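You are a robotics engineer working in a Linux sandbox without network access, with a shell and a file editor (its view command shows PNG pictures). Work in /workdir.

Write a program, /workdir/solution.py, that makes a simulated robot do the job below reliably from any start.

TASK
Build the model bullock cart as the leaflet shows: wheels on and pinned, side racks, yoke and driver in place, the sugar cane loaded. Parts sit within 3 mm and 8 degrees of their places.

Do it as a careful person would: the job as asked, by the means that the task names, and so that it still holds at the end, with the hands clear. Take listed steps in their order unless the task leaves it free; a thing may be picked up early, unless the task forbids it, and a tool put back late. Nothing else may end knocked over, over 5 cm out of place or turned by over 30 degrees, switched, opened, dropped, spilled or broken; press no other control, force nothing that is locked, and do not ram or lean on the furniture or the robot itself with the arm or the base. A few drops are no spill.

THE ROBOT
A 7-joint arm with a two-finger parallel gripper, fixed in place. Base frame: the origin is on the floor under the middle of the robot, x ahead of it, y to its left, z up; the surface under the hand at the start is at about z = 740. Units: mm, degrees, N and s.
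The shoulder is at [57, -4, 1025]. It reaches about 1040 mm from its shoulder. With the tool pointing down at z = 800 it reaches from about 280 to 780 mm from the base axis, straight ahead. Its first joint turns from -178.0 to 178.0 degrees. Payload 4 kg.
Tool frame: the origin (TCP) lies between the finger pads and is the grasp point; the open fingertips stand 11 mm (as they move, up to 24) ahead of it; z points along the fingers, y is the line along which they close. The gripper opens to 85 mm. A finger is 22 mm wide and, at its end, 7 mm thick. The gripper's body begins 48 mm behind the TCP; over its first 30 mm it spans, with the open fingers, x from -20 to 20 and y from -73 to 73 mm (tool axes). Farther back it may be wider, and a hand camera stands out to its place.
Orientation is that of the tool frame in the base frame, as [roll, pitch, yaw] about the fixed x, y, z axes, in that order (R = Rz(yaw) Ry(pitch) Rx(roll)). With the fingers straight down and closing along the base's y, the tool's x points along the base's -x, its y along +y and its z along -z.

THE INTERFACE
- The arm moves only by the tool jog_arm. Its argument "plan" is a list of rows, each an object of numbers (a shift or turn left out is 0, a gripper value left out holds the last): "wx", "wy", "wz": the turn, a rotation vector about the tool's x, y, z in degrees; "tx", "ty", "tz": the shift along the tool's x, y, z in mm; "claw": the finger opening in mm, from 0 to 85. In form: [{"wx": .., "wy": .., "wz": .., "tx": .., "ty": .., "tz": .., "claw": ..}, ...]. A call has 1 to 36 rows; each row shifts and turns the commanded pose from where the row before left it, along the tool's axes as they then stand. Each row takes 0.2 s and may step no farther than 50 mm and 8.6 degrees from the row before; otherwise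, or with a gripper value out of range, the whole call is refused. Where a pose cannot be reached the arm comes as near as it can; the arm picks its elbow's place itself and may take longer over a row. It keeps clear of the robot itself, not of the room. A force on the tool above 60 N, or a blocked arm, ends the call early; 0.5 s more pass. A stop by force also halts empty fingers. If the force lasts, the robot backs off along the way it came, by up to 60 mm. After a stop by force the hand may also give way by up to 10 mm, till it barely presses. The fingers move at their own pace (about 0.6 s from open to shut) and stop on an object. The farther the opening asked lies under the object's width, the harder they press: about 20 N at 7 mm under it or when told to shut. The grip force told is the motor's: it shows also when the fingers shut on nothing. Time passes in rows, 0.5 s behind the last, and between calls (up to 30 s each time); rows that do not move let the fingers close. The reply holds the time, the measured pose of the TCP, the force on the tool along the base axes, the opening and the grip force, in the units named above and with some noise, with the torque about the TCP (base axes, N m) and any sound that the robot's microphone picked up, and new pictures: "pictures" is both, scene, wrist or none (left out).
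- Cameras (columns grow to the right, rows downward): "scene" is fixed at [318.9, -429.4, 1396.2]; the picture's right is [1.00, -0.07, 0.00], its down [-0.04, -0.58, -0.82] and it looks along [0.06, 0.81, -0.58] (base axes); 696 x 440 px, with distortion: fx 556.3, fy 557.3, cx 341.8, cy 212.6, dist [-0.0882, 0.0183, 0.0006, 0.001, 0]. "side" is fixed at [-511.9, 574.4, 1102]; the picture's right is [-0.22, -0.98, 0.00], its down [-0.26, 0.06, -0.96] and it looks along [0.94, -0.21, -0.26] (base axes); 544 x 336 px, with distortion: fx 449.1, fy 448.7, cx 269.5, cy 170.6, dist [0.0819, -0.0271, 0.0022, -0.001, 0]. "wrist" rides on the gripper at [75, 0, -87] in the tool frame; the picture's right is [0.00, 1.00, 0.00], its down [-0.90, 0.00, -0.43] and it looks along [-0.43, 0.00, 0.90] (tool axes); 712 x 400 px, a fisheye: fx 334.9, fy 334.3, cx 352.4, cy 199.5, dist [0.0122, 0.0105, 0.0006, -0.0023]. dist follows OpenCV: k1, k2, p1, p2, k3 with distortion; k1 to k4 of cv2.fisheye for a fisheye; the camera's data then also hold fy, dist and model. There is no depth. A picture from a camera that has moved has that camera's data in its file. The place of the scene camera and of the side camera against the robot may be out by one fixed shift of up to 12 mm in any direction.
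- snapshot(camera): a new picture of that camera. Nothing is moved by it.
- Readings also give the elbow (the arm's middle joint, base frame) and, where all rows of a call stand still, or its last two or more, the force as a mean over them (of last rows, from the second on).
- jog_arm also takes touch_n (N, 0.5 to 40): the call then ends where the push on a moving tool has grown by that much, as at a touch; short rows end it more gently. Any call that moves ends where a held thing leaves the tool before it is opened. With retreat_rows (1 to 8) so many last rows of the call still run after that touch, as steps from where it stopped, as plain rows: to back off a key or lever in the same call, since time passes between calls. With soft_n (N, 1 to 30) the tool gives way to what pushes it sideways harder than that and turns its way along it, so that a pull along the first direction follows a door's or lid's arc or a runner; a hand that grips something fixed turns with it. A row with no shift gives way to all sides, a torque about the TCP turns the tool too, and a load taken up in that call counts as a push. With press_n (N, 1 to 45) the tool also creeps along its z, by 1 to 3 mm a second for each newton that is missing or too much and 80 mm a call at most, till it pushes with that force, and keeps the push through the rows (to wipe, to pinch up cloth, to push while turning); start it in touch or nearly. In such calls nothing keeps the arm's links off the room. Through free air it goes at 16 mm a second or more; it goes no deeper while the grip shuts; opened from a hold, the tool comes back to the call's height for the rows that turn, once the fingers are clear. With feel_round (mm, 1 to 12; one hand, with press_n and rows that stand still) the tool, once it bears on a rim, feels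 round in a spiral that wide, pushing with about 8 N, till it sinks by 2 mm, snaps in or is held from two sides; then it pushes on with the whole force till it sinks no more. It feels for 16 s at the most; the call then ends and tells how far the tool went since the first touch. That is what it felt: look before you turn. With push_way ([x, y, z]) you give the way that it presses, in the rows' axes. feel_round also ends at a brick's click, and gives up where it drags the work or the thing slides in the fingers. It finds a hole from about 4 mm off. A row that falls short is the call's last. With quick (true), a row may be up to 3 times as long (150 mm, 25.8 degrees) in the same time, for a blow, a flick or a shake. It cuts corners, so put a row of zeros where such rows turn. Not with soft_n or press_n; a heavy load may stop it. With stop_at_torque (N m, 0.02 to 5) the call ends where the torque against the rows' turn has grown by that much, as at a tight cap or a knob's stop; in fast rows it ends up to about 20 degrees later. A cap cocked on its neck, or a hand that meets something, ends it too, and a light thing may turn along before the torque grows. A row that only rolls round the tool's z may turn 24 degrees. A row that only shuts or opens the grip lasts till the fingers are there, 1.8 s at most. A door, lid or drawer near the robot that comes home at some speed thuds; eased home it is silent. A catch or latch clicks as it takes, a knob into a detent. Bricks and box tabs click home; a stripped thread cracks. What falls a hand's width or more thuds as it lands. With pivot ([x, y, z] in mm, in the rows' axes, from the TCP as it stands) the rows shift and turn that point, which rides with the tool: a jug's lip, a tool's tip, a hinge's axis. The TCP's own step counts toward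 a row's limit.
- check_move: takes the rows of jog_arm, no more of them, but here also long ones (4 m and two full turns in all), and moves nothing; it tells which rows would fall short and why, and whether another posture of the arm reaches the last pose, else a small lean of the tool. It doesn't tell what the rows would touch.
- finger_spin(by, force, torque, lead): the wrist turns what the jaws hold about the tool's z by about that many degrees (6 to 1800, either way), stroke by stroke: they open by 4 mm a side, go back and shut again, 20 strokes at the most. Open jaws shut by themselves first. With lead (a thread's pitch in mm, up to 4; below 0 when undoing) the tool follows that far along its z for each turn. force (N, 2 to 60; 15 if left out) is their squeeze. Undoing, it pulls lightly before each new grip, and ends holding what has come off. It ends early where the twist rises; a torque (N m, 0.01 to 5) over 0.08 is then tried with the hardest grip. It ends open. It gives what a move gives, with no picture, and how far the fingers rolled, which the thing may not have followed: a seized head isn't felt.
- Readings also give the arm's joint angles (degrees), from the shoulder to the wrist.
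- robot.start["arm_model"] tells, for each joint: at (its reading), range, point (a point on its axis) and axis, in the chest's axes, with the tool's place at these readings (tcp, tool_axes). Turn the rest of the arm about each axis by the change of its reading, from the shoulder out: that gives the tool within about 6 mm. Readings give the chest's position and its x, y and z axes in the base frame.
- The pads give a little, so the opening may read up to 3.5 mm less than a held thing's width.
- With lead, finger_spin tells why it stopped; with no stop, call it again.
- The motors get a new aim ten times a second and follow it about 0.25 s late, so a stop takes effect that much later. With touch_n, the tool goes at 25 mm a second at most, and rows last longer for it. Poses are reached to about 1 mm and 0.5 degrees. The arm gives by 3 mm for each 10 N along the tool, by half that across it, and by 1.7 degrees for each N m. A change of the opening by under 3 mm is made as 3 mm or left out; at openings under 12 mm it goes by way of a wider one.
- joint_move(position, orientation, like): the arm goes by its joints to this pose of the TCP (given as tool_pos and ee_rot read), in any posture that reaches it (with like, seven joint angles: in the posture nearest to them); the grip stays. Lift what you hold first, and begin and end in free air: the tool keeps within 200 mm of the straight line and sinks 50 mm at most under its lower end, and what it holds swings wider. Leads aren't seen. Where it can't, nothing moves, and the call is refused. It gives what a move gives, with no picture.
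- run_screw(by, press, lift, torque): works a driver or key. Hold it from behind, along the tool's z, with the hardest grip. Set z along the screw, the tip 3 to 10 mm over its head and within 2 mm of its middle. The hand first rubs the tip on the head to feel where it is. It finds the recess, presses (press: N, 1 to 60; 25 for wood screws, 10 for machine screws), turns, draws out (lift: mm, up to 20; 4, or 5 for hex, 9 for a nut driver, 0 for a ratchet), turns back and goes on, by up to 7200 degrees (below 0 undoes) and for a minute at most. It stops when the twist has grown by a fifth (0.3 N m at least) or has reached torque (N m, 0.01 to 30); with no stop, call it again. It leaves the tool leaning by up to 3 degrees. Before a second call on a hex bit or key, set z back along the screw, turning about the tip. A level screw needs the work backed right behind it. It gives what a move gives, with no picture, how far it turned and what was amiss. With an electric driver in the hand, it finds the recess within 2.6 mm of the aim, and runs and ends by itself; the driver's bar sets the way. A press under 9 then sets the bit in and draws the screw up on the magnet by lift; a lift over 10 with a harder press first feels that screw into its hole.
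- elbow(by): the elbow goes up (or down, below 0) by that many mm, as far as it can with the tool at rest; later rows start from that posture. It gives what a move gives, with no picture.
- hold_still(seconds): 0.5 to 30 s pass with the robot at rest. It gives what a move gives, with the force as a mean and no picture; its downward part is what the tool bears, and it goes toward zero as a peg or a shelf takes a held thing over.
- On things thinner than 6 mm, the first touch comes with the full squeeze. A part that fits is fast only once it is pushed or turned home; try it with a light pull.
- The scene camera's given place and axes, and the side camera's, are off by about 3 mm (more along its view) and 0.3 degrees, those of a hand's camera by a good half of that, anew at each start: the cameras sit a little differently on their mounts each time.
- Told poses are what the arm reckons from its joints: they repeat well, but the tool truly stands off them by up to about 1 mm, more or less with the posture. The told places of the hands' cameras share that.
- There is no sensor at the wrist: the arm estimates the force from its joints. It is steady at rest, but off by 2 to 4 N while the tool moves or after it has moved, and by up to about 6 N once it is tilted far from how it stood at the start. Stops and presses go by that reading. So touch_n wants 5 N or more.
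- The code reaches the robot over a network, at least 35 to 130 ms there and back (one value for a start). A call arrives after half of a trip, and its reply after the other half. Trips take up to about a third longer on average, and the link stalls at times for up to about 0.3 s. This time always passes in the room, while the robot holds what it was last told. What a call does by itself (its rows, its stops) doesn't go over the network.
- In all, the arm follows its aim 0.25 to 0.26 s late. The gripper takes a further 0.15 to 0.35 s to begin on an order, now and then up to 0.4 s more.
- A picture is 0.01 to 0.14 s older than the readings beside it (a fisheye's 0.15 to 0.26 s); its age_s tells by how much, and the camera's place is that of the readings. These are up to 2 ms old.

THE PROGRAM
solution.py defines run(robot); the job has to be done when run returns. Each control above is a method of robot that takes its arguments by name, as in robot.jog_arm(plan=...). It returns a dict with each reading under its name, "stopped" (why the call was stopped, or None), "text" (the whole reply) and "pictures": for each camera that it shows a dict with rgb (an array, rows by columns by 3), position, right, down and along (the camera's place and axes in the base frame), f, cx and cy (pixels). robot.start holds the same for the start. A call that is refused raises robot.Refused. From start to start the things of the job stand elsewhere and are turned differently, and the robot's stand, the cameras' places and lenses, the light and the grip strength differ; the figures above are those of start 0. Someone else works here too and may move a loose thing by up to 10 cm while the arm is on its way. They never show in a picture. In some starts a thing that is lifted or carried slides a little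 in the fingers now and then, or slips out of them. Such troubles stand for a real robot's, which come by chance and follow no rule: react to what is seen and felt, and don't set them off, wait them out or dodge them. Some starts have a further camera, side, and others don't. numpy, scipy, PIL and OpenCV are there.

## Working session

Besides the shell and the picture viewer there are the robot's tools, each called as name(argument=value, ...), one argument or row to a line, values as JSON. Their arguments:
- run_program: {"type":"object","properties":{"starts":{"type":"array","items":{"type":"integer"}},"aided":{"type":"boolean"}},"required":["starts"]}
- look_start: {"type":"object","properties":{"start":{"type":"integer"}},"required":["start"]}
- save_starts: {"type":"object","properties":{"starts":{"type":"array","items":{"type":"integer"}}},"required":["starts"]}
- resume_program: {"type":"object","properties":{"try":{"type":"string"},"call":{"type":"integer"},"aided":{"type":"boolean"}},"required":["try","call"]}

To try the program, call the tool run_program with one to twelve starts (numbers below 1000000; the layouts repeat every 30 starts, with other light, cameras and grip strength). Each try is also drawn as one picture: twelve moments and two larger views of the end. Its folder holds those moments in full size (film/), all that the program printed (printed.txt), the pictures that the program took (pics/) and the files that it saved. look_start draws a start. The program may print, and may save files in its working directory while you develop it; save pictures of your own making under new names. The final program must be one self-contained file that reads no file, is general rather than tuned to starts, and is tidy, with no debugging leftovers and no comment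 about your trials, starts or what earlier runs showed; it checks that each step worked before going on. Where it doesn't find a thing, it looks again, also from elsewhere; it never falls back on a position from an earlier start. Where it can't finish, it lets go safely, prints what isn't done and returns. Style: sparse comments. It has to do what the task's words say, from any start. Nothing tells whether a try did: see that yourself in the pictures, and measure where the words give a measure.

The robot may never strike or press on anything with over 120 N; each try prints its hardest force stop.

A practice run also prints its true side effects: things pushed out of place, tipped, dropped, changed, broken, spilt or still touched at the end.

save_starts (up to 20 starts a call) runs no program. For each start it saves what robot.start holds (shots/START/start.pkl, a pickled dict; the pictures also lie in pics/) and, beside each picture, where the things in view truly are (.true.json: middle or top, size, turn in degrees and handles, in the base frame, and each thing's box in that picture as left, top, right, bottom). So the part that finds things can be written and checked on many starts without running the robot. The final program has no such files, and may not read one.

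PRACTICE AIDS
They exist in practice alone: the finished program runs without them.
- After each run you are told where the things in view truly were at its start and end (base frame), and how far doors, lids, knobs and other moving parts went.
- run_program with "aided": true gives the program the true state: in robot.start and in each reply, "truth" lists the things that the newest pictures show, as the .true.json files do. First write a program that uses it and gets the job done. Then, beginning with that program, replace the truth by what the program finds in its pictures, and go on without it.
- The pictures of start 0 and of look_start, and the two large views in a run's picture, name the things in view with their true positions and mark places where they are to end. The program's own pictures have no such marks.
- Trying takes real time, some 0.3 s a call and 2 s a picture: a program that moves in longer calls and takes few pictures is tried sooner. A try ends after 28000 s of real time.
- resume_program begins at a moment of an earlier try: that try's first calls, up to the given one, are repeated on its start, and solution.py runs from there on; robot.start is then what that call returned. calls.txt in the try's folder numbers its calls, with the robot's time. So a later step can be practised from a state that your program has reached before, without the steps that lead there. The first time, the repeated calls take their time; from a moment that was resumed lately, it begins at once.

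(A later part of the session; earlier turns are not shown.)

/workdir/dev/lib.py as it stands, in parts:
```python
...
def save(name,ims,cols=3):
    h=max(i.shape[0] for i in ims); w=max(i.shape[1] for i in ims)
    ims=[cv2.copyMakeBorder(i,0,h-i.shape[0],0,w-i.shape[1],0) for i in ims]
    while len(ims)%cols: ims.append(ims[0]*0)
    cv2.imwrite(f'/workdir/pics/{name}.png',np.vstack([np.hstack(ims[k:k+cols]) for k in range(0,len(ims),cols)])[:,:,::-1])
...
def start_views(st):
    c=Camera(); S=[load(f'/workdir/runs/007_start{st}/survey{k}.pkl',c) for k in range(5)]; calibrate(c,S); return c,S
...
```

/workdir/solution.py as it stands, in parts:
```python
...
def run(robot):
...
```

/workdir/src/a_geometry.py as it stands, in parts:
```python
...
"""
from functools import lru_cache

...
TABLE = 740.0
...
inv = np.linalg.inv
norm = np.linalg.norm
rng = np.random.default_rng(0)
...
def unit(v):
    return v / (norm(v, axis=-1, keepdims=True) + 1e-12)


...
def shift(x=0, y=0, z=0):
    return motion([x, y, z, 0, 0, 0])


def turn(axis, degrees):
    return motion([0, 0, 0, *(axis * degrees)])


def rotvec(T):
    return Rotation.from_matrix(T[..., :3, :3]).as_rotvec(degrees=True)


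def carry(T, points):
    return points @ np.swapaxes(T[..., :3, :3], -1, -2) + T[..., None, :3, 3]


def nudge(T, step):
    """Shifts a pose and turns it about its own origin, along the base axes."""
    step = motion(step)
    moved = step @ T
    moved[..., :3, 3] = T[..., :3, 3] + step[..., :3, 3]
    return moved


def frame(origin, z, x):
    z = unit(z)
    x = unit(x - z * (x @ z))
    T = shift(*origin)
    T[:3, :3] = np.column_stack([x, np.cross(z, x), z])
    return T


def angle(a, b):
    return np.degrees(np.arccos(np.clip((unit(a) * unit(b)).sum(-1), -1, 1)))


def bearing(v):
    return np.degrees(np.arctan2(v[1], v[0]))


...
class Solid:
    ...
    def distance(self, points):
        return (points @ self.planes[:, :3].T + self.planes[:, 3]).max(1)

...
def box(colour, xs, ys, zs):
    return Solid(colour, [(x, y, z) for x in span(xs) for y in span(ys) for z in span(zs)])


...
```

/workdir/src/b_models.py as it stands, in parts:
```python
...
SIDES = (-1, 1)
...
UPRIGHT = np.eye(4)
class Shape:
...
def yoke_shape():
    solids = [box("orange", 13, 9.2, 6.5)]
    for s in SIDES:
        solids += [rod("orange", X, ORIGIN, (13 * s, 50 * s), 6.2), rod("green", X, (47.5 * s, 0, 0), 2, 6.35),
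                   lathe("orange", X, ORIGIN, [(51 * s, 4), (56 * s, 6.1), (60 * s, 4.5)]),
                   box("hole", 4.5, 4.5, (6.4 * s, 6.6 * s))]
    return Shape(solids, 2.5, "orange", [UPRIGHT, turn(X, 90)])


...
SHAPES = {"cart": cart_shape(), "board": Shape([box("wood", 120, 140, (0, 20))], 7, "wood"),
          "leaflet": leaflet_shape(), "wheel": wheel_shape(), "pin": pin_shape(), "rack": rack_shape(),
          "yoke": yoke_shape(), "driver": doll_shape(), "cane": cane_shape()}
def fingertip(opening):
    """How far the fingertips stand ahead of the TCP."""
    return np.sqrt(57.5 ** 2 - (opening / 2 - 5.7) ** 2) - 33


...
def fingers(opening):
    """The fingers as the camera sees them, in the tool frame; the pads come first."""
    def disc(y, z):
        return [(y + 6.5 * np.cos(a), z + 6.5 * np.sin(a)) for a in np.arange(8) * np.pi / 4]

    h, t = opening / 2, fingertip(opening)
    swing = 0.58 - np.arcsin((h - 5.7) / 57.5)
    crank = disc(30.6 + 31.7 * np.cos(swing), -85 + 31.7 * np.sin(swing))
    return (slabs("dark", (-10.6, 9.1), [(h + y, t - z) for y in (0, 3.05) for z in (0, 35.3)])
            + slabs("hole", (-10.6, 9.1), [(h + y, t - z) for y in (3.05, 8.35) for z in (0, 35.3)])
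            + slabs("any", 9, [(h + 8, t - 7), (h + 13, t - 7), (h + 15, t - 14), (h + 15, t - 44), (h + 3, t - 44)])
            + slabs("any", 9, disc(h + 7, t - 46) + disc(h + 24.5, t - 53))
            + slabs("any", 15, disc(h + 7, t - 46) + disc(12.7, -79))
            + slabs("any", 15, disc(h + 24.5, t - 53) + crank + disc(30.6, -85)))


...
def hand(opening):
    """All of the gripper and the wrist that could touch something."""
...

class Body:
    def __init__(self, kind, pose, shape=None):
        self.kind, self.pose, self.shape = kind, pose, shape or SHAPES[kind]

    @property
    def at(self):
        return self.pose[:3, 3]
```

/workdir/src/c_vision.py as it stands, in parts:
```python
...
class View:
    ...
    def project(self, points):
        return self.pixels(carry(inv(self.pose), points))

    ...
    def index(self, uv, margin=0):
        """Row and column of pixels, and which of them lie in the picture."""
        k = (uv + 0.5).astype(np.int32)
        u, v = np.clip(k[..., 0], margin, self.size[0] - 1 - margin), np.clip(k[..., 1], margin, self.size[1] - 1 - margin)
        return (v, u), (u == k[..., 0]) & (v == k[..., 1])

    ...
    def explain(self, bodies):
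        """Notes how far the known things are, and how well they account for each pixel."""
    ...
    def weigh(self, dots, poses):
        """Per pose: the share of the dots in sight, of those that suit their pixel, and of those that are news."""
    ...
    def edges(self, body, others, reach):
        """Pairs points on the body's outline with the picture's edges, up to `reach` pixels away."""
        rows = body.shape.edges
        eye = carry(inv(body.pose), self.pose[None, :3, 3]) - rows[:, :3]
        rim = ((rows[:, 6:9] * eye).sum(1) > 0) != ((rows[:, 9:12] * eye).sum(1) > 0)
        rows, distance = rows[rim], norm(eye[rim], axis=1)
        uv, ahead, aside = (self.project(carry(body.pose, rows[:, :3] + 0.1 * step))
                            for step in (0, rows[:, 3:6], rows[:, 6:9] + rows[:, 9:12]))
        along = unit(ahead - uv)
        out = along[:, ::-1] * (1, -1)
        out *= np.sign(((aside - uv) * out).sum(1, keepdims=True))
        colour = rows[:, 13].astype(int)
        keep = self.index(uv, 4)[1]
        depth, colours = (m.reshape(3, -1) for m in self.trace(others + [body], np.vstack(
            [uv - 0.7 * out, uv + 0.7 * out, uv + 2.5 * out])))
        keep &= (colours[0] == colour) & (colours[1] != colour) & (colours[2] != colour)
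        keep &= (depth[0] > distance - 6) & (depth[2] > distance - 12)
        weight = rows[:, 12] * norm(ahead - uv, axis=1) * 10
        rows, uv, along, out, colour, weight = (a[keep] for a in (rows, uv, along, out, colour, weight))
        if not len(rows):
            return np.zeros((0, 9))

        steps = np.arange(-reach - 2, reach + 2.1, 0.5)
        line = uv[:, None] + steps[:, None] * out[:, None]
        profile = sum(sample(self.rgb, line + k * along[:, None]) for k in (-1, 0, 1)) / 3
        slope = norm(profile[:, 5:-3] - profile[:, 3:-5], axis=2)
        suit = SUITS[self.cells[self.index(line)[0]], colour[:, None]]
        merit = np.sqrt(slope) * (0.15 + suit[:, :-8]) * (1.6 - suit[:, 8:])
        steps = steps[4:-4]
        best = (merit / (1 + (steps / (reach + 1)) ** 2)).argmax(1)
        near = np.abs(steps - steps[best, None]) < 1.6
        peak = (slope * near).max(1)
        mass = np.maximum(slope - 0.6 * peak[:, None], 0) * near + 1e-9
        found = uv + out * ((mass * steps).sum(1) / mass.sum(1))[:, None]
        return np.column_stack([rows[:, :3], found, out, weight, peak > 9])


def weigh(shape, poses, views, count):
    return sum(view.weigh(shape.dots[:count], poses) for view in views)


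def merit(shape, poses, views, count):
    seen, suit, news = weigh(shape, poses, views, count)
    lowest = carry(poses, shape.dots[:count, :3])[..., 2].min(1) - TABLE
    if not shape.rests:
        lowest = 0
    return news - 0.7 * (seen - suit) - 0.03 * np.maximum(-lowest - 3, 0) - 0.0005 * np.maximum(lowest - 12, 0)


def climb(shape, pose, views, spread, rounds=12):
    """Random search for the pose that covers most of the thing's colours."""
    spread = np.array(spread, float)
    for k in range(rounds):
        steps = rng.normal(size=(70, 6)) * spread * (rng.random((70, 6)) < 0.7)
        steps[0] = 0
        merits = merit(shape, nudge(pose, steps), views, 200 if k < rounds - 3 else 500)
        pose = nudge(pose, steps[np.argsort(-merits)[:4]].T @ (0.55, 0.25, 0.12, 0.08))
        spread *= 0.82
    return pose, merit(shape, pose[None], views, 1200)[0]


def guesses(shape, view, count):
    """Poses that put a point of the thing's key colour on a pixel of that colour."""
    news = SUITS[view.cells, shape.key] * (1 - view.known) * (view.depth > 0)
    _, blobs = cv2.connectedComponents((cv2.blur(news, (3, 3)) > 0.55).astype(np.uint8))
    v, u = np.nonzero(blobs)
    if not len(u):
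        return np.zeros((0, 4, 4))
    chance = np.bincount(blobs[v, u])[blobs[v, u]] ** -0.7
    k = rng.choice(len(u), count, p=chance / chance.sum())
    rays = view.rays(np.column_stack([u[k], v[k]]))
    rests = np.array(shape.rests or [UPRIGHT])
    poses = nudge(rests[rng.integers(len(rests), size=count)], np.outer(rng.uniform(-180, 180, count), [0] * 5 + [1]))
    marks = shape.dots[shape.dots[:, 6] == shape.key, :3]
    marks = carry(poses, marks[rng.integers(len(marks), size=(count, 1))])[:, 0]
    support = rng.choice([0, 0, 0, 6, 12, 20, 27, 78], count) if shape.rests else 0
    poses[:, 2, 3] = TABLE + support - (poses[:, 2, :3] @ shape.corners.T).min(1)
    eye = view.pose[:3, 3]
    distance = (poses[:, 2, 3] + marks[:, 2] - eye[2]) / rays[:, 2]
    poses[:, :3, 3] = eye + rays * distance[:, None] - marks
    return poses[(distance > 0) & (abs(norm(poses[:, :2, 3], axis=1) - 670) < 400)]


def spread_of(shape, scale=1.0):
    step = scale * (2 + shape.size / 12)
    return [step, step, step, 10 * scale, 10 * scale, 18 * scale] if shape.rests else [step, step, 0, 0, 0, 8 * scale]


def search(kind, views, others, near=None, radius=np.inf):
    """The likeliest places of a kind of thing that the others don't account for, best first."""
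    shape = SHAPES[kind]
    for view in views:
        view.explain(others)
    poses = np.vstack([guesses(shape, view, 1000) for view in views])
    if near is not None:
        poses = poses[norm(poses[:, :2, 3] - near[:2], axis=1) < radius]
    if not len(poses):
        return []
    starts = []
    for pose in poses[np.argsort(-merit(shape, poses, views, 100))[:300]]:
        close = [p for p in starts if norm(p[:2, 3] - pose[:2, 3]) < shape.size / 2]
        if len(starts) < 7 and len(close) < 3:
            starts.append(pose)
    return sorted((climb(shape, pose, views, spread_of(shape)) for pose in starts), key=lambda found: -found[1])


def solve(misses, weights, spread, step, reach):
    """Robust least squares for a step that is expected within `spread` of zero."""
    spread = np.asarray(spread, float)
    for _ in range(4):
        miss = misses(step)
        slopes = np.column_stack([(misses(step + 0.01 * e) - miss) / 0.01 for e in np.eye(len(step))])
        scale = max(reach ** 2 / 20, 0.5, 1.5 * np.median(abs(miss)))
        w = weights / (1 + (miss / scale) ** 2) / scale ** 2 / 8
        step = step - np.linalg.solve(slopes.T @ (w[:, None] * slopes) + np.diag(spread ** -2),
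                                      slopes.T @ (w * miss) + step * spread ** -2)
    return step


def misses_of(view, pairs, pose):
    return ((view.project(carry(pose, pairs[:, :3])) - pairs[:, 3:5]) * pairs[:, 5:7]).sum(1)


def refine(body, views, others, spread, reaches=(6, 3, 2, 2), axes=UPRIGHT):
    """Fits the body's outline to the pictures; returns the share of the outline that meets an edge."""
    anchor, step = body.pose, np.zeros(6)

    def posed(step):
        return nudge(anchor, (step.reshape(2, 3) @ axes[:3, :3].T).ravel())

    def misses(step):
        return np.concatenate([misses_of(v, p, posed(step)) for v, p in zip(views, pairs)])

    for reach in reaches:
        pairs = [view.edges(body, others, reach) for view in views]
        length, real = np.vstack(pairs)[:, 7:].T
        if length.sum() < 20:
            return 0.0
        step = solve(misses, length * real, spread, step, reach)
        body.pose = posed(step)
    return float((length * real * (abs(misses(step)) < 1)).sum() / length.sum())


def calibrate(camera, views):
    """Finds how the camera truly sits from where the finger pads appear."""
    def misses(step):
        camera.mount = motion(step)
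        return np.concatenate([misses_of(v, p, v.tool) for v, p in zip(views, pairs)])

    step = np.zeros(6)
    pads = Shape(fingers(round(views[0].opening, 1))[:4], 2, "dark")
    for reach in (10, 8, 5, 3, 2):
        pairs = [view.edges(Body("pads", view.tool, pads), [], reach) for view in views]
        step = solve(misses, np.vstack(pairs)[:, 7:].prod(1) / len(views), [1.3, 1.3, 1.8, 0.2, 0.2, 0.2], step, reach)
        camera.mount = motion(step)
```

```bash
cd /workdir && python - <<'E'
s=open('src/c_vision.py').read()
a=s.index("def climb"); b=s.index("def guesses")
s=s[:a]+'''def climb(shape, pose, views, spread, axes=UPRIGHT, rounds=12):
    """Random search for the pose that covers most of the thing's colours."""
    spread = np.array(spread, float)
    for k in range(rounds):
        steps = along(axes, rng.normal(size=(70, 6)) * spread * (rng.random((70, 6)) < 0.7))
        steps[0] = 0
        merits = merit(shape, nudge(pose, steps), views, 200 if k < rounds - 3 else 500)
        pose = nudge(pose, steps[np.argsort(-merits)[:4]].T @ (0.55, 0.25, 0.12, 0.08))
        spread *= 0.82
    return pose


'''+s[b:]
a=s.index("def search"); b=s.index("def solve")
s=s[:a]+'''def search(shape, views, near=None, radius=np.inf):
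    """The likeliest poses of a thing, given what the views have been told is there already."""
    poses = np.vstack([guesses(shape, view, 1000) for view in views])
    if near is not None:
        poses = poses[norm(poses[:, :2, 3] - near[:2], axis=1) < radius]
    if not len(poses):
        return []
    starts = []
    for pose in poses[np.argsort(-merit(shape, poses, views, 100))[:400]]:
        close = [p for p in starts if norm(p[:2, 3] - pose[:2, 3]) < shape.size / 2]
        alike = [p for p in close if shape.rests and angle(p[2, :3], pose[2, :3]) < 30]
        if len(starts) < 8 and len(close) < 4 and len(alike) < 2:
            starts.append(pose)
    return [climb(shape, pose, views, spread_of(shape)) for pose in starts]


'''+s[b:]
a=s.index("def refine"); b=s.index("def calibrate")
s=s[:a]+'''def refine(body, views, others, spread, reaches=(6, 3, 2, 2), axes=UPRIGHT):
    """Fits the body's outline to the pictures; returns the share of the outline that meets an edge.

    The seventh unknown is how much wider glare and blur make the thing look.
    """
    anchor, step = body.pose, np.zeros(7)

    def misses(step):
        pose = nudge(anchor, along(axes, step[:6]))
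        return np.concatenate([misses_of(v, p, pose) for v, p in zip(views, pairs)]) + step[6]

    for reach in reaches:
        pairs = [view.edges(body, others, reach) for view in views]
        length, real = np.vstack(pairs)[:, 7:].T
        if length.sum() < 20:
            return 0.0
        step = solve(misses, length * real, [*spread, 0.25], step, reach)
        body.pose = nudge(anchor, along(axes, step[:6]))
    return float((length * real * (abs(misses(step)) < 1)).sum() / length.sum())


'''+s[b:]
s=s.replace("along = unit(ahead - uv)\n        out = along[:, ::-1]","run = unit(ahead - uv)\n        out = run[:, ::-1]").replace("rows, uv, along, out, colour, weight = (a[keep] for a in (rows, uv, along, out, colour, weight))","rows, uv, run, out, colour, weight = (a[keep] for a in (rows, uv, run, out, colour, weight))").replace("k * along[:, None]","k * run[:, None]")
s=s.replace("        merit = np.sqrt(slope)","        appeal = np.sqrt(slope)").replace("best = (merit / (1","best = (appeal / (1")
open('src/c_vision.py','w').write(s)
s=open('src/a_geometry.py').read()
s=s.replace('''def frame(''','''def along(axes, step):
    """A step given along the axes of a pose, told along the base axes."""
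    step = np.asarray(step, float)
    return np.concatenate([step[..., :3] @ axes[:3, :3].T, step[..., 3:] @ axes[:3, :3].T], -1)


def moved(T, by):
    return shift(*by) @ T


def swing(a, b):
    """The shortest turn from one direction to another, as a step."""
    return np.r_[0, 0, 0, unit(np.cross(a, b)) * angle(a, b)]


def turned(A, B):
    return norm(rotvec(inv(A) @ B), axis=-1)


def frame(''')
s=s.replace('''    moved = step @ T
    moved[..., :3, 3] = T[..., :3, 3] + step[..., :3, 3]
    return moved''','''    result = step @ T
    result[..., :3, 3] = T[..., :3, 3] + step[..., :3, 3]
    return result''')
open('src/a_geometry.py','w').write(s)
s=open('src/b_models.py').read()
s=s.replace("    swing = 0.58","    crank = 0.58").replace("    crank = disc(30.6 + 31.7 * np.cos(swing), -85 + 31.7 * np.sin(swing))","    elbow = disc(30.6 + 31.7 * np.cos(crank), -85 + 31.7 * np.sin(crank))").replace("+ crank + disc","+ elbow + disc")
s=s.replace("(13 * s, 50 * s), 6.2)","(13 * s, 50 * s), 6.5)").replace("(47.5 * s, 0, 0), 2, 6.35)","(47.9 * s, 0, 0), 2, 6.6)").replace("(56 * s, 6.1)","(56 * s, 6.4)").replace('box("orange", 13, 9.2, 6.5)','box("orange", 12.9, 9, 6.5)')
a=s.index("class Body")
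s=s[:a]+'''class Body:
    def __init__(self, kind, pose, shape=None):
        self.kind, self.pose, self.shape = kind, pose, shape or SHAPES[kind]
        self.seat = None

    @property
    def at(self):
        return self.pose[:3, 3]


def grips_at(tip, approach, closing, width, cost):
    """Tool poses in the part's frame, with the camera on either side, that put the fingertips at `tip`."""
    approach = unit(np.array(approach, float))
    origin = np.subtract(tip, approach * fingertip(width))
    return [Grip(frame(origin, approach, s * np.cross(closing, approach)), width, cost) for s in SIDES]


def slant(down, aside, degrees):
    return np.cos(np.radians(degrees)) * down + np.sin(np.radians(degrees)) * aside


def corner_grips(corner, degrees, width, cost):
    """Slanted grips on a round part, with the pads' corner at (x, z) on the side away from the hand."""
    tip = np.array([corner[0], 0, corner[1]]) + 11 * slant(X, -Z, degrees)
    return grips_at(tip, slant(-Z, -X, degrees), Y, width, cost)


def all_grips():
    grips = {"wheel": grips_at((24, 0, 0), -X, Z, 12, 0),
             "pin": grips_at((4, 0, 2), -Z, Y, 12, 0) + grips_at((0, 0, 3), -Z, Y, 12, 6),
             "driver": grips_at((0, 0, -8), -Z, Y, 23, 0), "rack": [], "yoke": [], "cane": []}
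    for degrees in (20, 32, 45, 58):
        tip = np.array([4, 0, 3.8]) + 11 * slant(-X, Z, degrees)
        grips["wheel"] += grips_at(tip, slant(-Z, -X, degrees), Y, 23, 40)
    for degrees, z in ((32, 6), (45, 6.5), (58, 9.5), (75, 15), (90, 18), (120, 18), (135, 14)):
        grips["pin"] += corner_grips((-4.6, z), degrees, 12, 20)
    for degrees, z in ((25, -6), (45, -2), (58, 1), (75, 3), (90, 5), (120, 6), (135, 4)):
        grips["driver"] += corner_grips((-10, z), degrees, 23, 20)
    for degrees in (0, 20, 45):
        for z in (2, 8):
            grips["rack"] += grips_at((0, 0, z + degrees / 10), slant(-Z, Y, degrees), X, 8, degrees / 2 + z)
        grips["yoke"] += grips_at((0, 0, -4.3 + degrees / 6), slant(-Z, X, degrees), Y, 18, degrees / 2)
        grips["cane"] += grips_at((0, 59, -9 + degrees / 8), slant(-Z, -Y, degrees), X, 33, degrees / 2)
    for degrees in (-45, 0, 45):
        grips["rack"] += grips_at((11 * abs(np.sin(np.radians(degrees))) - 2.8, 0, 5), slant(-X, Y, degrees), Z, 36, 40)
    for degrees in (0, 30, 60, 90, 120, 150):
        approach = slant(-Z, Y, degrees)
        grips["yoke"] += grips_at(28 * X + 2.5 * approach, approach, np.cross(approach, X), 13, 50)
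    grips["cane"] += grips_at((0, 0, -9), -Z, X, 33, 5)
    return grips


Grip = namedtuple("Grip", "pose width cost")
GRIPS = all_grips()
HAT = grips_at((0, 0, 19.5), -Z, Y, 19, 0)[0]

# The turns under which a part looks the same.
SPINS = [turn(Z, a) for a in range(0, 360, 15)]
HALVES = [UPRIGHT, turn(Z, 180)]
TURNS = {"wheel": [flip @ spin for flip in (UPRIGHT, turn(X, 180)) for spin in SPINS], "pin": SPINS, "driver": SPINS,
         "rack": HALVES, "yoke": [flip @ half for flip in (UPRIGHT, turn(X, 180)) for half in HALVES],
         "cane": [turn(Y, a) @ half for a in range(0, 360, 60) for half in HALVES]}
ROUND = ("wheel", "pin", "driver")
# How a part can be set down for a new grip.
LAYS = {"wheel": [turn(Y, 90), UPRIGHT], "pin": [turn(Y, 90)], "driver": [turn(Y, 90)],
        "rack": [turn(X, 90), turn(Y, 90)], "yoke": [UPRIGHT, turn(X, 90)], "cane": [UPRIGHT]}


class Seat:
    """A part's place on the cart; the part goes in along `way` and engages `entry` mm before it is home."""

    def __init__(self, kind, pose, way, entry, drops=(0,)):
        self.kind, self.pose, self.way, self.entry, self.drops = kind, pose, way, entry, drops


SEATS = ([Seat("wheel", shift(54.3 * s, 0, 55.8) @ turn(Y, -90), -s * X, 42.7) for s in SIDES]
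         + [Seat("pin", shift(74.3 * s, 0, 61.8), -Z, 14, (0, 4, 7)) for s in SIDES]
         + [Seat("rack", shift(28 * s, 0, 91), -Z, 10) for s in SIDES]
         + [Seat("yoke", shift(0, -198.2, 80), -Z, 18.5), Seat("driver", shift(0, -74.4, 97.5), -Z, 10, (0, 4)),
            Seat("cane", shift(0, 7, 93), -Z, 36)])
ORDER = ("wheel", "pin", "rack", "yoke", "driver", "cane")
# What stands on the table, in the order in which it is best told from the rest.
STOCK = ("cart", "board", "board", "leaflet", "cane", "rack", "rack", "wheel", "wheel", "yoke", "driver", "pin", "pin")


'''
open('src/b_models.py','w').write(s)
s=open('src/a_geometry.py').read().replace("from functools","from collections import namedtuple\nfrom functools"); open('src/a_geometry.py','w').write(s)
E
cat > src/d_world.py <<'E'
# ---------------------------------------------------------------- what is where

Fit = namedtuple("Fit", "pose seen suit news outline")


def levelled(pose):
    return shift(*pose[:2, 3], TABLE) @ turn(Z, bearing(pose[:3, 0]))


def squared(kind, pose):
    """The same pose, with a round part's x axis pointing up or else away from the robot."""
    if kind not in ROUND:
        return pose
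    return frame(pose[:3, 3], pose[:3, 2], Z if 4 < angle(pose[:3, 2], Z) < 176 else pose[:3, 3] * (1, 1, 0))


def rested(kind, pose, within):
    """The pose with its most nearly upright axis set upright, if that takes only a small turn."""
    pose = squared(kind, pose)
    axis = pose[:3, np.argmax(abs(pose[2, :3]))]
    axis = axis * np.sign(axis[2])
    return nudge(pose, swing(axis, Z)) if angle(axis, Z) < within else pose


def sound(fit):
    return fit.seen > 0.08 and fit.suit > 0.45 and fit.news > 0.18 and fit.outline > 0.35


class World:
    def __init__(self):
        self.bodies = []
        self.spare_board = None

    def all(self, kind):
        return [b for b in self.bodies if b.kind == kind]

    def besides(self, *bodies):
        return [b for b in self.bodies if b not in bodies]

    @property
    def cart(self):
        return self.all("cart")[0]

    def missing(self):
        return [kind for k, kind in enumerate(STOCK) if STOCK[:k + 1].count(kind) > len(self.all(kind))]

    def put(self, body, pose):
        """What is on the cart goes with it."""
        for rider in self.bodies:
            if body.kind == "cart" and rider.seat:
                rider.pose = pose @ inv(body.pose) @ rider.pose
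        body.pose = squared(body.kind, pose)

    def fit(self, kind, pose, views, others):
        """Refines a pose and judges it; the views must have been told of the others."""
        body = Body(kind, pose)
        if body.shape.rests:
            body.pose = rested(kind, pose, 25 if kind == "pin" else 10)
            lean = 1.5 if kind == "pin" and abs(body.pose[2, :3]).max() > 0.999 else 4
            outline = refine(body, views, others, [5, 5, 5, lean, lean, 10])
        else:
            body.pose = levelled(pose)
            outline = refine(body, views, others, [8, 8, 1.5, 0.3, 0.3, 4], (10, 6, 3, 2, 2))
        seen, suit, news = weigh(body.shape, body.pose[None], views, 1200)[:, 0]
        return Fit(body.pose, seen, suit / (seen + 1e-9), news / (seen + 1e-9), outline)

    def rating(self, kind, fit, others):
        """Colour and outline speak for a pose; floating in the air speaks against it."""
        shape = SHAPES[kind]
        points = carry(fit.pose, shape.cloud)
        gap = points[:, 2].min() - TABLE
        for other in others:
            if gap > 3 and norm(other.at - fit.pose[:3, 3]) < other.shape.size + shape.size / 2:
                local = carry(inv(other.pose), points[points[:, 2] < fit.pose[2, 3] + 5])
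                gap = min(gap, *(s.distance(local).min() for s in other.shape.solids))
        colour = (fit.news - 0.7 * (1 - fit.suit)) * min(fit.seen / 0.3, 1) + 0.1 * fit.seen
        return colour + fit.outline - 0.03 * max(gap - 3, 0)

    def best(self, kind, poses, views, others, near=None):
        shape = SHAPES[kind]
        if not poses:
            return None
        merits = merit(shape, np.array(poses), views, 1200)
        likely = [k for k in np.argsort(-merits)[:5] if merits[k] > 0.4 * merits.max() - 0.05]
        fits = [self.fit(kind, poses[k], views, others) for k in likely]
        dbg(kind, [(f.pose[:3, 3].round(1).tolist(), round(angle(f.pose[:3, 2], Z)), *np.round(f[1:], 2).tolist(), round(self.rating(kind, f, others), 2)) for f in fits], level=2)
        return max(filter(sound, fits), default=None, key=lambda f: self.rating(kind, f, others)
                   - (0 if near is None else norm(f.pose[:3, 3] - near) / 300))

    def locate(self, body, views, radius=140):
        """Finds a known thing again at or near its place."""
        riders = [b for b in self.bodies if b.seat and body.kind == "cart"]
        others = self.besides(body)
        for view in views:
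            view.explain(others)
        shape = body.shape
        fit = None if shape.rests else self.fit(body.kind, body.pose, views, others)
        if not (fit and fit.suit > 0.6 and fit.outline > 0.55):
            if riders:
                others = self.besides(body, *riders)
                for view in views:
                    view.explain(others)
            poses = [body.pose, climb(shape, body.pose, views, spread_of(shape, 0.6))]
            fit = self.best(body.kind, poses + search(shape, views, body.at, radius), views, others, body.at)
        if fit:
            self.put(body, fit.pose)
        dbg_fit("locate", body, fit, views)
        return fit

    def gone(self, body, views):
        """Whether the pictures show the thing's place without it."""
        near = [v for v in views if v.index(v.project(carry(body.pose, body.shape.dots[:30, :3])))[1].any()]
        for view in near:
            view.explain(self.besides(body))
        if not near:
            return False
        seen, suit, _ = weigh(body.shape, body.pose[None], near, 400)[:, 0]
        return seen > 0.12 * len(near) and suit < (0.15 if body.shape.size < 70 else 0.4) * seen

    def review(self, views, skip=()):
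        """Follows things that were moved, and forgets those that can't be found in these views."""
        for body in self.besides(*skip):
            if not body.seat and self.gone(body, views) and not self.locate(body, views) and body.kind != "cart":
                dbg("lost", body.kind)
                self.bodies.remove(body)

    def discover(self, views):
        for kind in self.missing():
            for view in views:
                view.explain(self.bodies)
            fit = self.best(kind, search(SHAPES[kind], views), views, self.bodies)
            if fit:
                self.bodies.append(Body(kind, squared(kind, fit.pose)))
                dbg_fit("found", self.bodies[-1], fit, views)
        if not self.spare_board and self.all("rack") and len(self.all("board")) == 2:
            self.spare_board = max(self.all("board"), key=lambda b: norm(b.at - self.all("rack")[0].at))

    def error(self, part, seat):
        """A part's offset from a seat, in the cart's axes, and its angle to it."""
        pose = inv(self.cart.pose) @ part.pose
        if part.kind in ROUND:
            tilt = min(angle((pose @ t)[:3, 2], seat.pose[:3, 2]) for t in TURNS[part.kind][::24])
        else:
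            tilt = turned(seat.pose, pose @ np.array(TURNS[part.kind])).min()
        return pose[:3, 3] - seat.pose[:3, 3], tilt

    def cloud(self, bodies):
        return np.vstack([carry(b.pose, b.shape.cloud) for b in bodies] + [np.zeros((0, 3))])


E
cat > dev/hooks.py <<'E'
LEVEL=1
def dbg(*a,level=1):
    if level<=LEVEL: print(*a,flush=True)
def truth_err(body,truth):
    T=[t for t in truth or [] if KIND.get(t['name'])==body.kind]
    if not T: return ''
    p=body.at+(body.pose[:3,:3]@[1,-89.7,46] if body.kind=='cart' else 0); t=min(T,key=lambda t:norm(t['centre']-p))
    return 'err %s tilt %.0f/%s'%((p-t['centre']).round(1),angle(body.pose[:3,2],Z),t['tilt'])
def dbg_fit(tag,body,fit,views):
    dbg(tag,body.kind,[getattr(v,'n','') for v in views],body.at.round(1),'NONE' if not fit else np.round(fit[1:],2),truth_err(body,[t for v in views[::-1] for t in getattr(v,'truth',[])]))
KIND={'model cart with bullocks':'cart','cart wheel':'wheel','brass linch pin':'pin','side rack':'rack','yoke':'yoke','driver doll':'driver','sugar cane bundle':'cane','load board':'board','wheel board':'board'}
np.set_printoptions(precision=2,suppress=True,linewidth=200)
E
sed -i "s#^np.set_printoptions.*#exec(open('/workdir/dev/hooks.py').read())#" dev/lib.py
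cat > dev/t11.py <<'E'
exec(open('/workdir/dev/lib.py').read())
LEVEL=int(sys.argv[1]); ims=[]
for st in map(int,sys.argv[2:]):
    c,S=start_views(st); w=World(); t0=time.time(); w.discover(S); print(st,'missing',w.missing(),'%.1fs'%(time.time()-t0))
    ims+=[outline(v,w.bodies) for v in (S[1],S[2])]
save('m',ims[:6],2)
E
python dev/t11.py 1 4 21 6 | cut -c1-150
```

```text
found cart ['', '', '', '', ''] [530.7 476.5 740.1] [2.58 0.61 0.6  0.88] err [ 1.6 -0.2  0.3] tilt 0/0
found board ['', '', '', '', ''] [654.8 200.6 740.4] [2.21 0.82 0.82 0.99] err [ -0.2  -0.4 -13.6] tilt 0/0
found board ['', '', '', '', ''] [263.8 581.1 741. ] [2.24 0.82 0.82 0.97] err [-0.2  0.1 -9. ] tilt 0/0
found leaflet ['', '', '', '', ''] [663.8 553.7 740. ] [1.44 0.5  0.47 0.72] 
found cane ['', '', '', '', ''] [735.7 182.  780.1] [0.41 0.81 0.76 0.81] err [ 1.7 -0.   0.1] tilt 5/0
found rack ['', '', '', '', ''] [658.9 304.6 772.4] [0.56 0.82 0.82 0.99] err [ 0.9 -0.4 -0.6] tilt 1/0
found rack ['', '', '', '', ''] [691.6 254.6 772.9] [0.85 0.76 0.76 0.99] err [ 0.6 -0.4 -0.1] tilt 0/0
found wheel ['', '', '', '', ''] [412.3 647.4 781.9] [0.57 0.82 0.67 0.9 ] err [ 0.3 -0.6 -0.1] tilt 90/11
found wheel ['', '', '', '', ''] [340.7 562.9 787.5] [0.56 0.75 0.68 0.9 ] err [ 0.7 -0.1 -0.5] tilt 90/1
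found yoke ['', '', '', '', ''] [572.8 189.7 771.6] [0.67 0.92 0.64 0.79] err [-0.2  0.7 -2.4] tilt 90/0
found driver ['', '', '', '', ''] [799.  421.9 755. ] [0.28 0.83 0.47 0.87] err [-1.  -2.1  4. ] tilt 83/90
found pin ['', '', '', '', ''] [179.4 568.3 772. ] [0.38 0.97 0.95 1.  ] err [-0.6 -0.7 12. ] tilt 180/0
found pin ['', '', '', '', ''] [807.1 492.  780.9] [0.29 0.73 0.73 0.88] err [627.1 -77.   20.9] tilt 29/0
4 missing [] 19.8s
found cart ['', '', '', '', ''] [586.  365.3 740.5] [2.68 0.61 0.6  0.83] err [-0.7  1.1  0.9] tilt 0/0
found board ['', '', '', '', ''] [291.  513.1 741.2] [2.23 0.92 0.92 0.97] err [-2.   0.1 -8.8] tilt 0/0
found board ['', '', '', '', ''] [711.6 112.4 740.2] [2.02 0.8  0.8  0.87] err [ -1.4   3.4 -13.8] tilt 0/0
found cane ['', '', '', '', ''] [794.  117.3 781.2] [0.71 0.76 0.74 0.83] err [-0.   4.3  1.2] tilt 5/0
found rack ['', '', '', '', ''] [684.9 212.7 781.5] [0.47 0.84 0.83 0.97] err [-1.1  2.7  8.5] tilt 176/0
found rack ['', '', '', '', ''] [730.9 174.7 772.4] [0.62 0.73 0.72 0.9 ] err [-1.1  2.7 -0.6] tilt 0/0
found wheel ['', '', '', '', ''] [464.5 459.  752.4] [0.79 0.89 0.87 0.88] err [-2.5  2.   0.4] tilt 1/90
found wheel ['', '', '', '', ''] [319.5 309.6 754.9] [0.91 0.87 0.78 0.92] err [-1.5  1.6  0.9] tilt 7/98
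found yoke ['', '', '', '', ''] [636.3  77.2 776.4] [0.69 0.9  0.63 0.92] err [-1.7  3.2  2.4] tilt 107/0
found pin ['', '', '', '', ''] [210.1 488.4 773.9] [0.38 0.88 0.85 0.96] err [-1.9  0.4 13.9] tilt 180/0
found pin ['', '', '', '', ''] [769.4 740.6 746.6] [0.51 0.69 0.69 0.42] err [557.4 252.6 -13.4] tilt 90/0
21 missing ['leaflet', 'driver'] 20.4s
found cart ['', '', '', '', ''] [518.5 467.7 740.8] [2.68 0.6  0.6  0.82] err [-0.6  0.8  0.8] tilt 0/0
found board ['', '', '', '', ''] [252.2 625.2 741.9] [2.06 0.89 0.89 0.97] err [-1.8  0.2 -8.1] tilt 0/0
found board ['', '', '', '', ''] [689.8 197.  739. ] [2.04 0.81 0.8  0.96] err [ -0.2   1.  -15. ] tilt 0/0
found cane ['', '', '', '', ''] [771.7 216.6 778.3] [0.42 0.76 0.74 0.73] err [ 2.7  3.6 -1.7] tilt 2/0
found rack ['', '', '', '', ''] [698.7 260.8 770.5] [0.82 0.75 0.75 0.93] err [ 0.7  0.8 -2.5] tilt 1/0
found rack ['', '', '', '', ''] [646.4 290.9 770.3] [0.72 0.74 0.74 0.95] err [ 0.4  0.9 -2.7] tilt 1/0
found wheel ['', '', '', '', ''] [430.8 586.1 783. ] [0.32 0.77 0.65 0.87] err [-1.2  1.1  1. ] tilt 90/11
found wheel ['', '', '', '', ''] [256.6 689.1 789. ] [0.32 0.69 0.59 0.9 ] err [-1.4  0.1  1. ] tilt 90/1
found yoke ['', '', '', '', ''] [621.9 149.9 776.7] [0.59 0.85 0.51 0.89] err [-0.1  1.9  2.7] tilt 108/0
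found driver ['', '', '', '', ''] [508.9  94.3 750.3] [0.76 0.76 0.33 0.86] err [-0.1  2.3 -0.7] tilt 91/90
found pin ['', '', '', '', ''] [172.1 595.7 774. ] [0.39 0.94 0.93 0.92] err [-1.9 -0.3 14. ] tilt 180/0
found pin ['', '', '', '', ''] [706.9 635.1 749.8] [0.27 0.77 0.77 0.85] err [532.9  39.1 -10.2] tilt 118/0
6 missing ['leaflet'] 19.9s
```

```bash
cd /workdir; ls; wc -l src/* dev/*; cat src/a_geometry.py
```

```text
dev
pics
runs
shots
solution.py
src
start0
tab.py
    188 src/a_geometry.py
    237 src/b_models.py
    279 src/c_vision.py
    150 src/d_world.py
     47 dev/base0.py
     46 dev/base1.py
      0 dev/cal10.pkl
      0 dev/cal2.pkl
      0 dev/cal21.pkl
      0 dev/cal28.pkl
      0 dev/cal4.pkl
      0 dev/cal6.pkl
   3301 dev/colours.pkl
      5 dev/crop.py
    480 dev/fits.pkl
     12 dev/hooks.py
     82 dev/lib.py
     14 dev/m1.py
     16 dev/m2.py
     29 dev/m3.py
     26 dev/m4.py
     30 dev/m5.py
     17 dev/m6.py
     27 dev/m7.py
     11 dev/mont.py
     10 dev/t1.py
     14 dev/t10.py
      6 dev/t11.py
     10 dev/t2.py
     14 dev/t3.py
     29 dev/t4.py
     16 dev/t5.py
     18 dev/t6.py
     29 dev/t7.py
     25 dev/t8.py
     11 dev/t9.py
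     87 dev/vis0.py
      1 dev/x0.npy
      1 dev/x1.npy
   5268 total
"""Builds the model bullock cart: wheels, linch pins, side racks, yoke, driver, sugar cane.

Everything is found by fitting solid models to the wrist camera's pictures.
Poses are 4x4 matrices in the base frame; lengths are in mm, angles in degrees.
"""
from collections import namedtuple
from functools import lru_cache

import cv2
import numpy as np
from scipy.spatial import ConvexHull
from scipy.spatial.transform import Rotation

TABLE = 740.0
X, Y, Z = np.eye(3)
inv = np.linalg.inv
norm = np.linalg.norm
rng = np.random.default_rng(0)


class Trouble(Exception):
    pass


# ---------------------------------------------------------------- geometry

def unit(v):
    return v / (norm(v, axis=-1, keepdims=True) + 1e-12)


def motion(step):
    """Pose (or poses) from a shift and a rotation vector."""
    step = np.asarray(step, float)
    T = np.zeros(step.shape[:-1] + (4, 4))
    T[..., :3, :3] = Rotation.from_rotvec(step[..., 3:], degrees=True).as_matrix()
    T[..., :3, 3] = step[..., :3]
    T[..., 3, 3] = 1
    return T


def shift(x=0, y=0, z=0):
    return motion([x, y, z, 0, 0, 0])


def turn(axis, degrees):
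    return motion([0, 0, 0, *(axis * degrees)])


def rotvec(T):
    return Rotation.from_matrix(T[..., :3, :3]).as_rotvec(degrees=True)


def carry(T, points):
    return points @ np.swapaxes(T[..., :3, :3], -1, -2) + T[..., None, :3, 3]


def nudge(T, step):
    """Shifts a pose and turns it about its own origin, along the base axes."""
    step = motion(step)
    result = step @ T
    result[..., :3, 3] = T[..., :3, 3] + step[..., :3, 3]
    return result


def along(axes, step):
    """A step given along the axes of a pose, told along the base axes."""
    step = np.asarray(step, float)
    return np.concatenate([step[..., :3] @ axes[:3, :3].T, step[..., 3:] @ axes[:3, :3].T], -1)


def moved(T, by):
    return shift(*by) @ T


def swing(a, b):
    """The shortest turn from one direction to another, as a step."""
    return np.r_[0, 0, 0, unit(np.cross(a, b)) * angle(a, b)]


def turned(A, B):
    return norm(rotvec(inv(A) @ B), axis=-1)


def frame(origin, z, x):
    z = unit(z)
    x = unit(x - z * (x @ z))
    T = shift(*origin)
    T[:3, :3] = np.column_stack([x, np.cross(z, x), z])
    return T


def angle(a, b):
    return np.degrees(np.arccos(np.clip((unit(a) * unit(b)).sum(-1), -1, 1)))


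def bearing(v):
    return np.degrees(np.arctan2(v[1], v[0]))


def wrap(degrees):
    return (degrees + 180) % 360 - 180


class Solid:
    """A convex piece of one colour."""

    def __init__(self, colour, corners):
        self.colour = COLOUR[colour]
        self.corners = np.array(corners, float)
        self.hull = ConvexHull(self.corners)
        self.planes = np.unique(self.hull.equations.round(5) + 0.0, axis=0)
        self.middle = (self.corners.min(0) + self.corners.max(0)) / 2
        self.radius = norm(self.corners - self.middle, axis=1).max()

    def distance(self, points):
        return (points @ self.planes[:, :3].T + self.planes[:, 3]).max(1)

    def pierce(self, origin, rays):
        slope = rays @ self.planes[:, :3].T
        reach = -(self.planes[:, :3] @ origin + self.planes[:, 3]) / np.where(slope == 0, 1e-12, slope)
        enter = np.where(slope < 0, reach, 0).max(1)
        leave = np.where(slope >= 0, reach, np.inf).min(1)
        return np.where(enter < leave, enter, np.inf)

    def surface(self, spacing):
        """Rows of point, normal, colour."""
        a, b, c = self.corners[self.hull.simplices].transpose(1, 0, 2)
        area = norm(np.cross(b - a, c - a), axis=1) / 2
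        count = int(area.sum() / spacing ** 2) + 1
        k = np.searchsorted(area.cumsum(), (np.arange(count) + 0.5) / count * area.sum())
        u, v = np.sqrt(rng.random((count, 1))), rng.random((count, 1))
        points = a[k] + u * (b[k] - a[k]) + u * v * (c[k] - b[k])
        return np.column_stack([points, self.hull.equations[k, :3], np.full(count, self.colour)])

    def edges(self, spacing):
        """Rows of point, direction, the normals on both sides, length, colour."""
        rows, normals = [], self.hull.equations[:, :3]
        for face, (corners, others) in enumerate(zip(self.hull.simplices, self.hull.neighbors)):
            for k, other in enumerate(others):
                if other > face and normals[face] @ normals[other] < 0.99999:
                    a, b = self.corners[np.delete(corners, k)]
                    count = max(1, round(norm(b - a) / spacing))
                    rest = [*unit(b - a), *normals[face], *normals[other], norm(b - a) / count, self.colour]
                    rows += [[*(a + (b - a) * (i + 0.5) / count), *rest] for i in range(count)]
        return np.array(rows)


def span(size):
    return (-size, size) if np.isscalar(size) else size


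def box(colour, xs, ys, zs):
    return Solid(colour, [(x, y, z) for x in span(xs) for y in span(ys) for z in span(zs)])


def lathe(colour, axis, at, profile):
    """Turned piece; the profile lists (place along the axis, radius)."""
    count = 4 * int(np.ceil(2 * np.sqrt(max(r for _, r in profile))))
    t = np.arange(count)[:, None] * 2 * np.pi / count
    ring = np.cos(t) * np.roll(axis, 1) + np.sin(t) * np.roll(axis, 2)
    return Solid(colour, np.vstack([np.add(at, axis * h) + ring * r for h, r in profile]))


def rod(colour, axis, at, ends, radius):
    return lathe(colour, axis, at, [(h, radius) for h in span(ends)])


def ball(colour, axis, at, length, radius):
    t = np.radians(np.arange(-75, 76, 25))
    return lathe(colour, axis, at, list(zip(length * np.sin(t), radius * np.cos(t))))


def cast(placed, origin, rays):
    """Depth and colour of what the rays meet first, given (solids, pose) pairs."""
    depth = np.full(len(rays), np.inf)
    colour = np.full(len(rays), COLOUR["table"])
    for solids, pose in placed:
        start, local = (origin - pose[:3, 3]) @ pose[:3, :3], rays @ pose[:3, :3]
        for solid in solids:
            to = solid.middle - start
            k = np.nonzero(local @ to > np.sqrt(to @ to - solid.radius ** 2)
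                           if norm(to) > solid.radius else np.ones(len(rays), bool))[0]
            hit = solid.pierce(start, local[k])
            nearer = hit < depth[k]
            depth[k[nearer]], colour[k[nearer]] = hit[nearer], solid.colour
    return depth, colour
```

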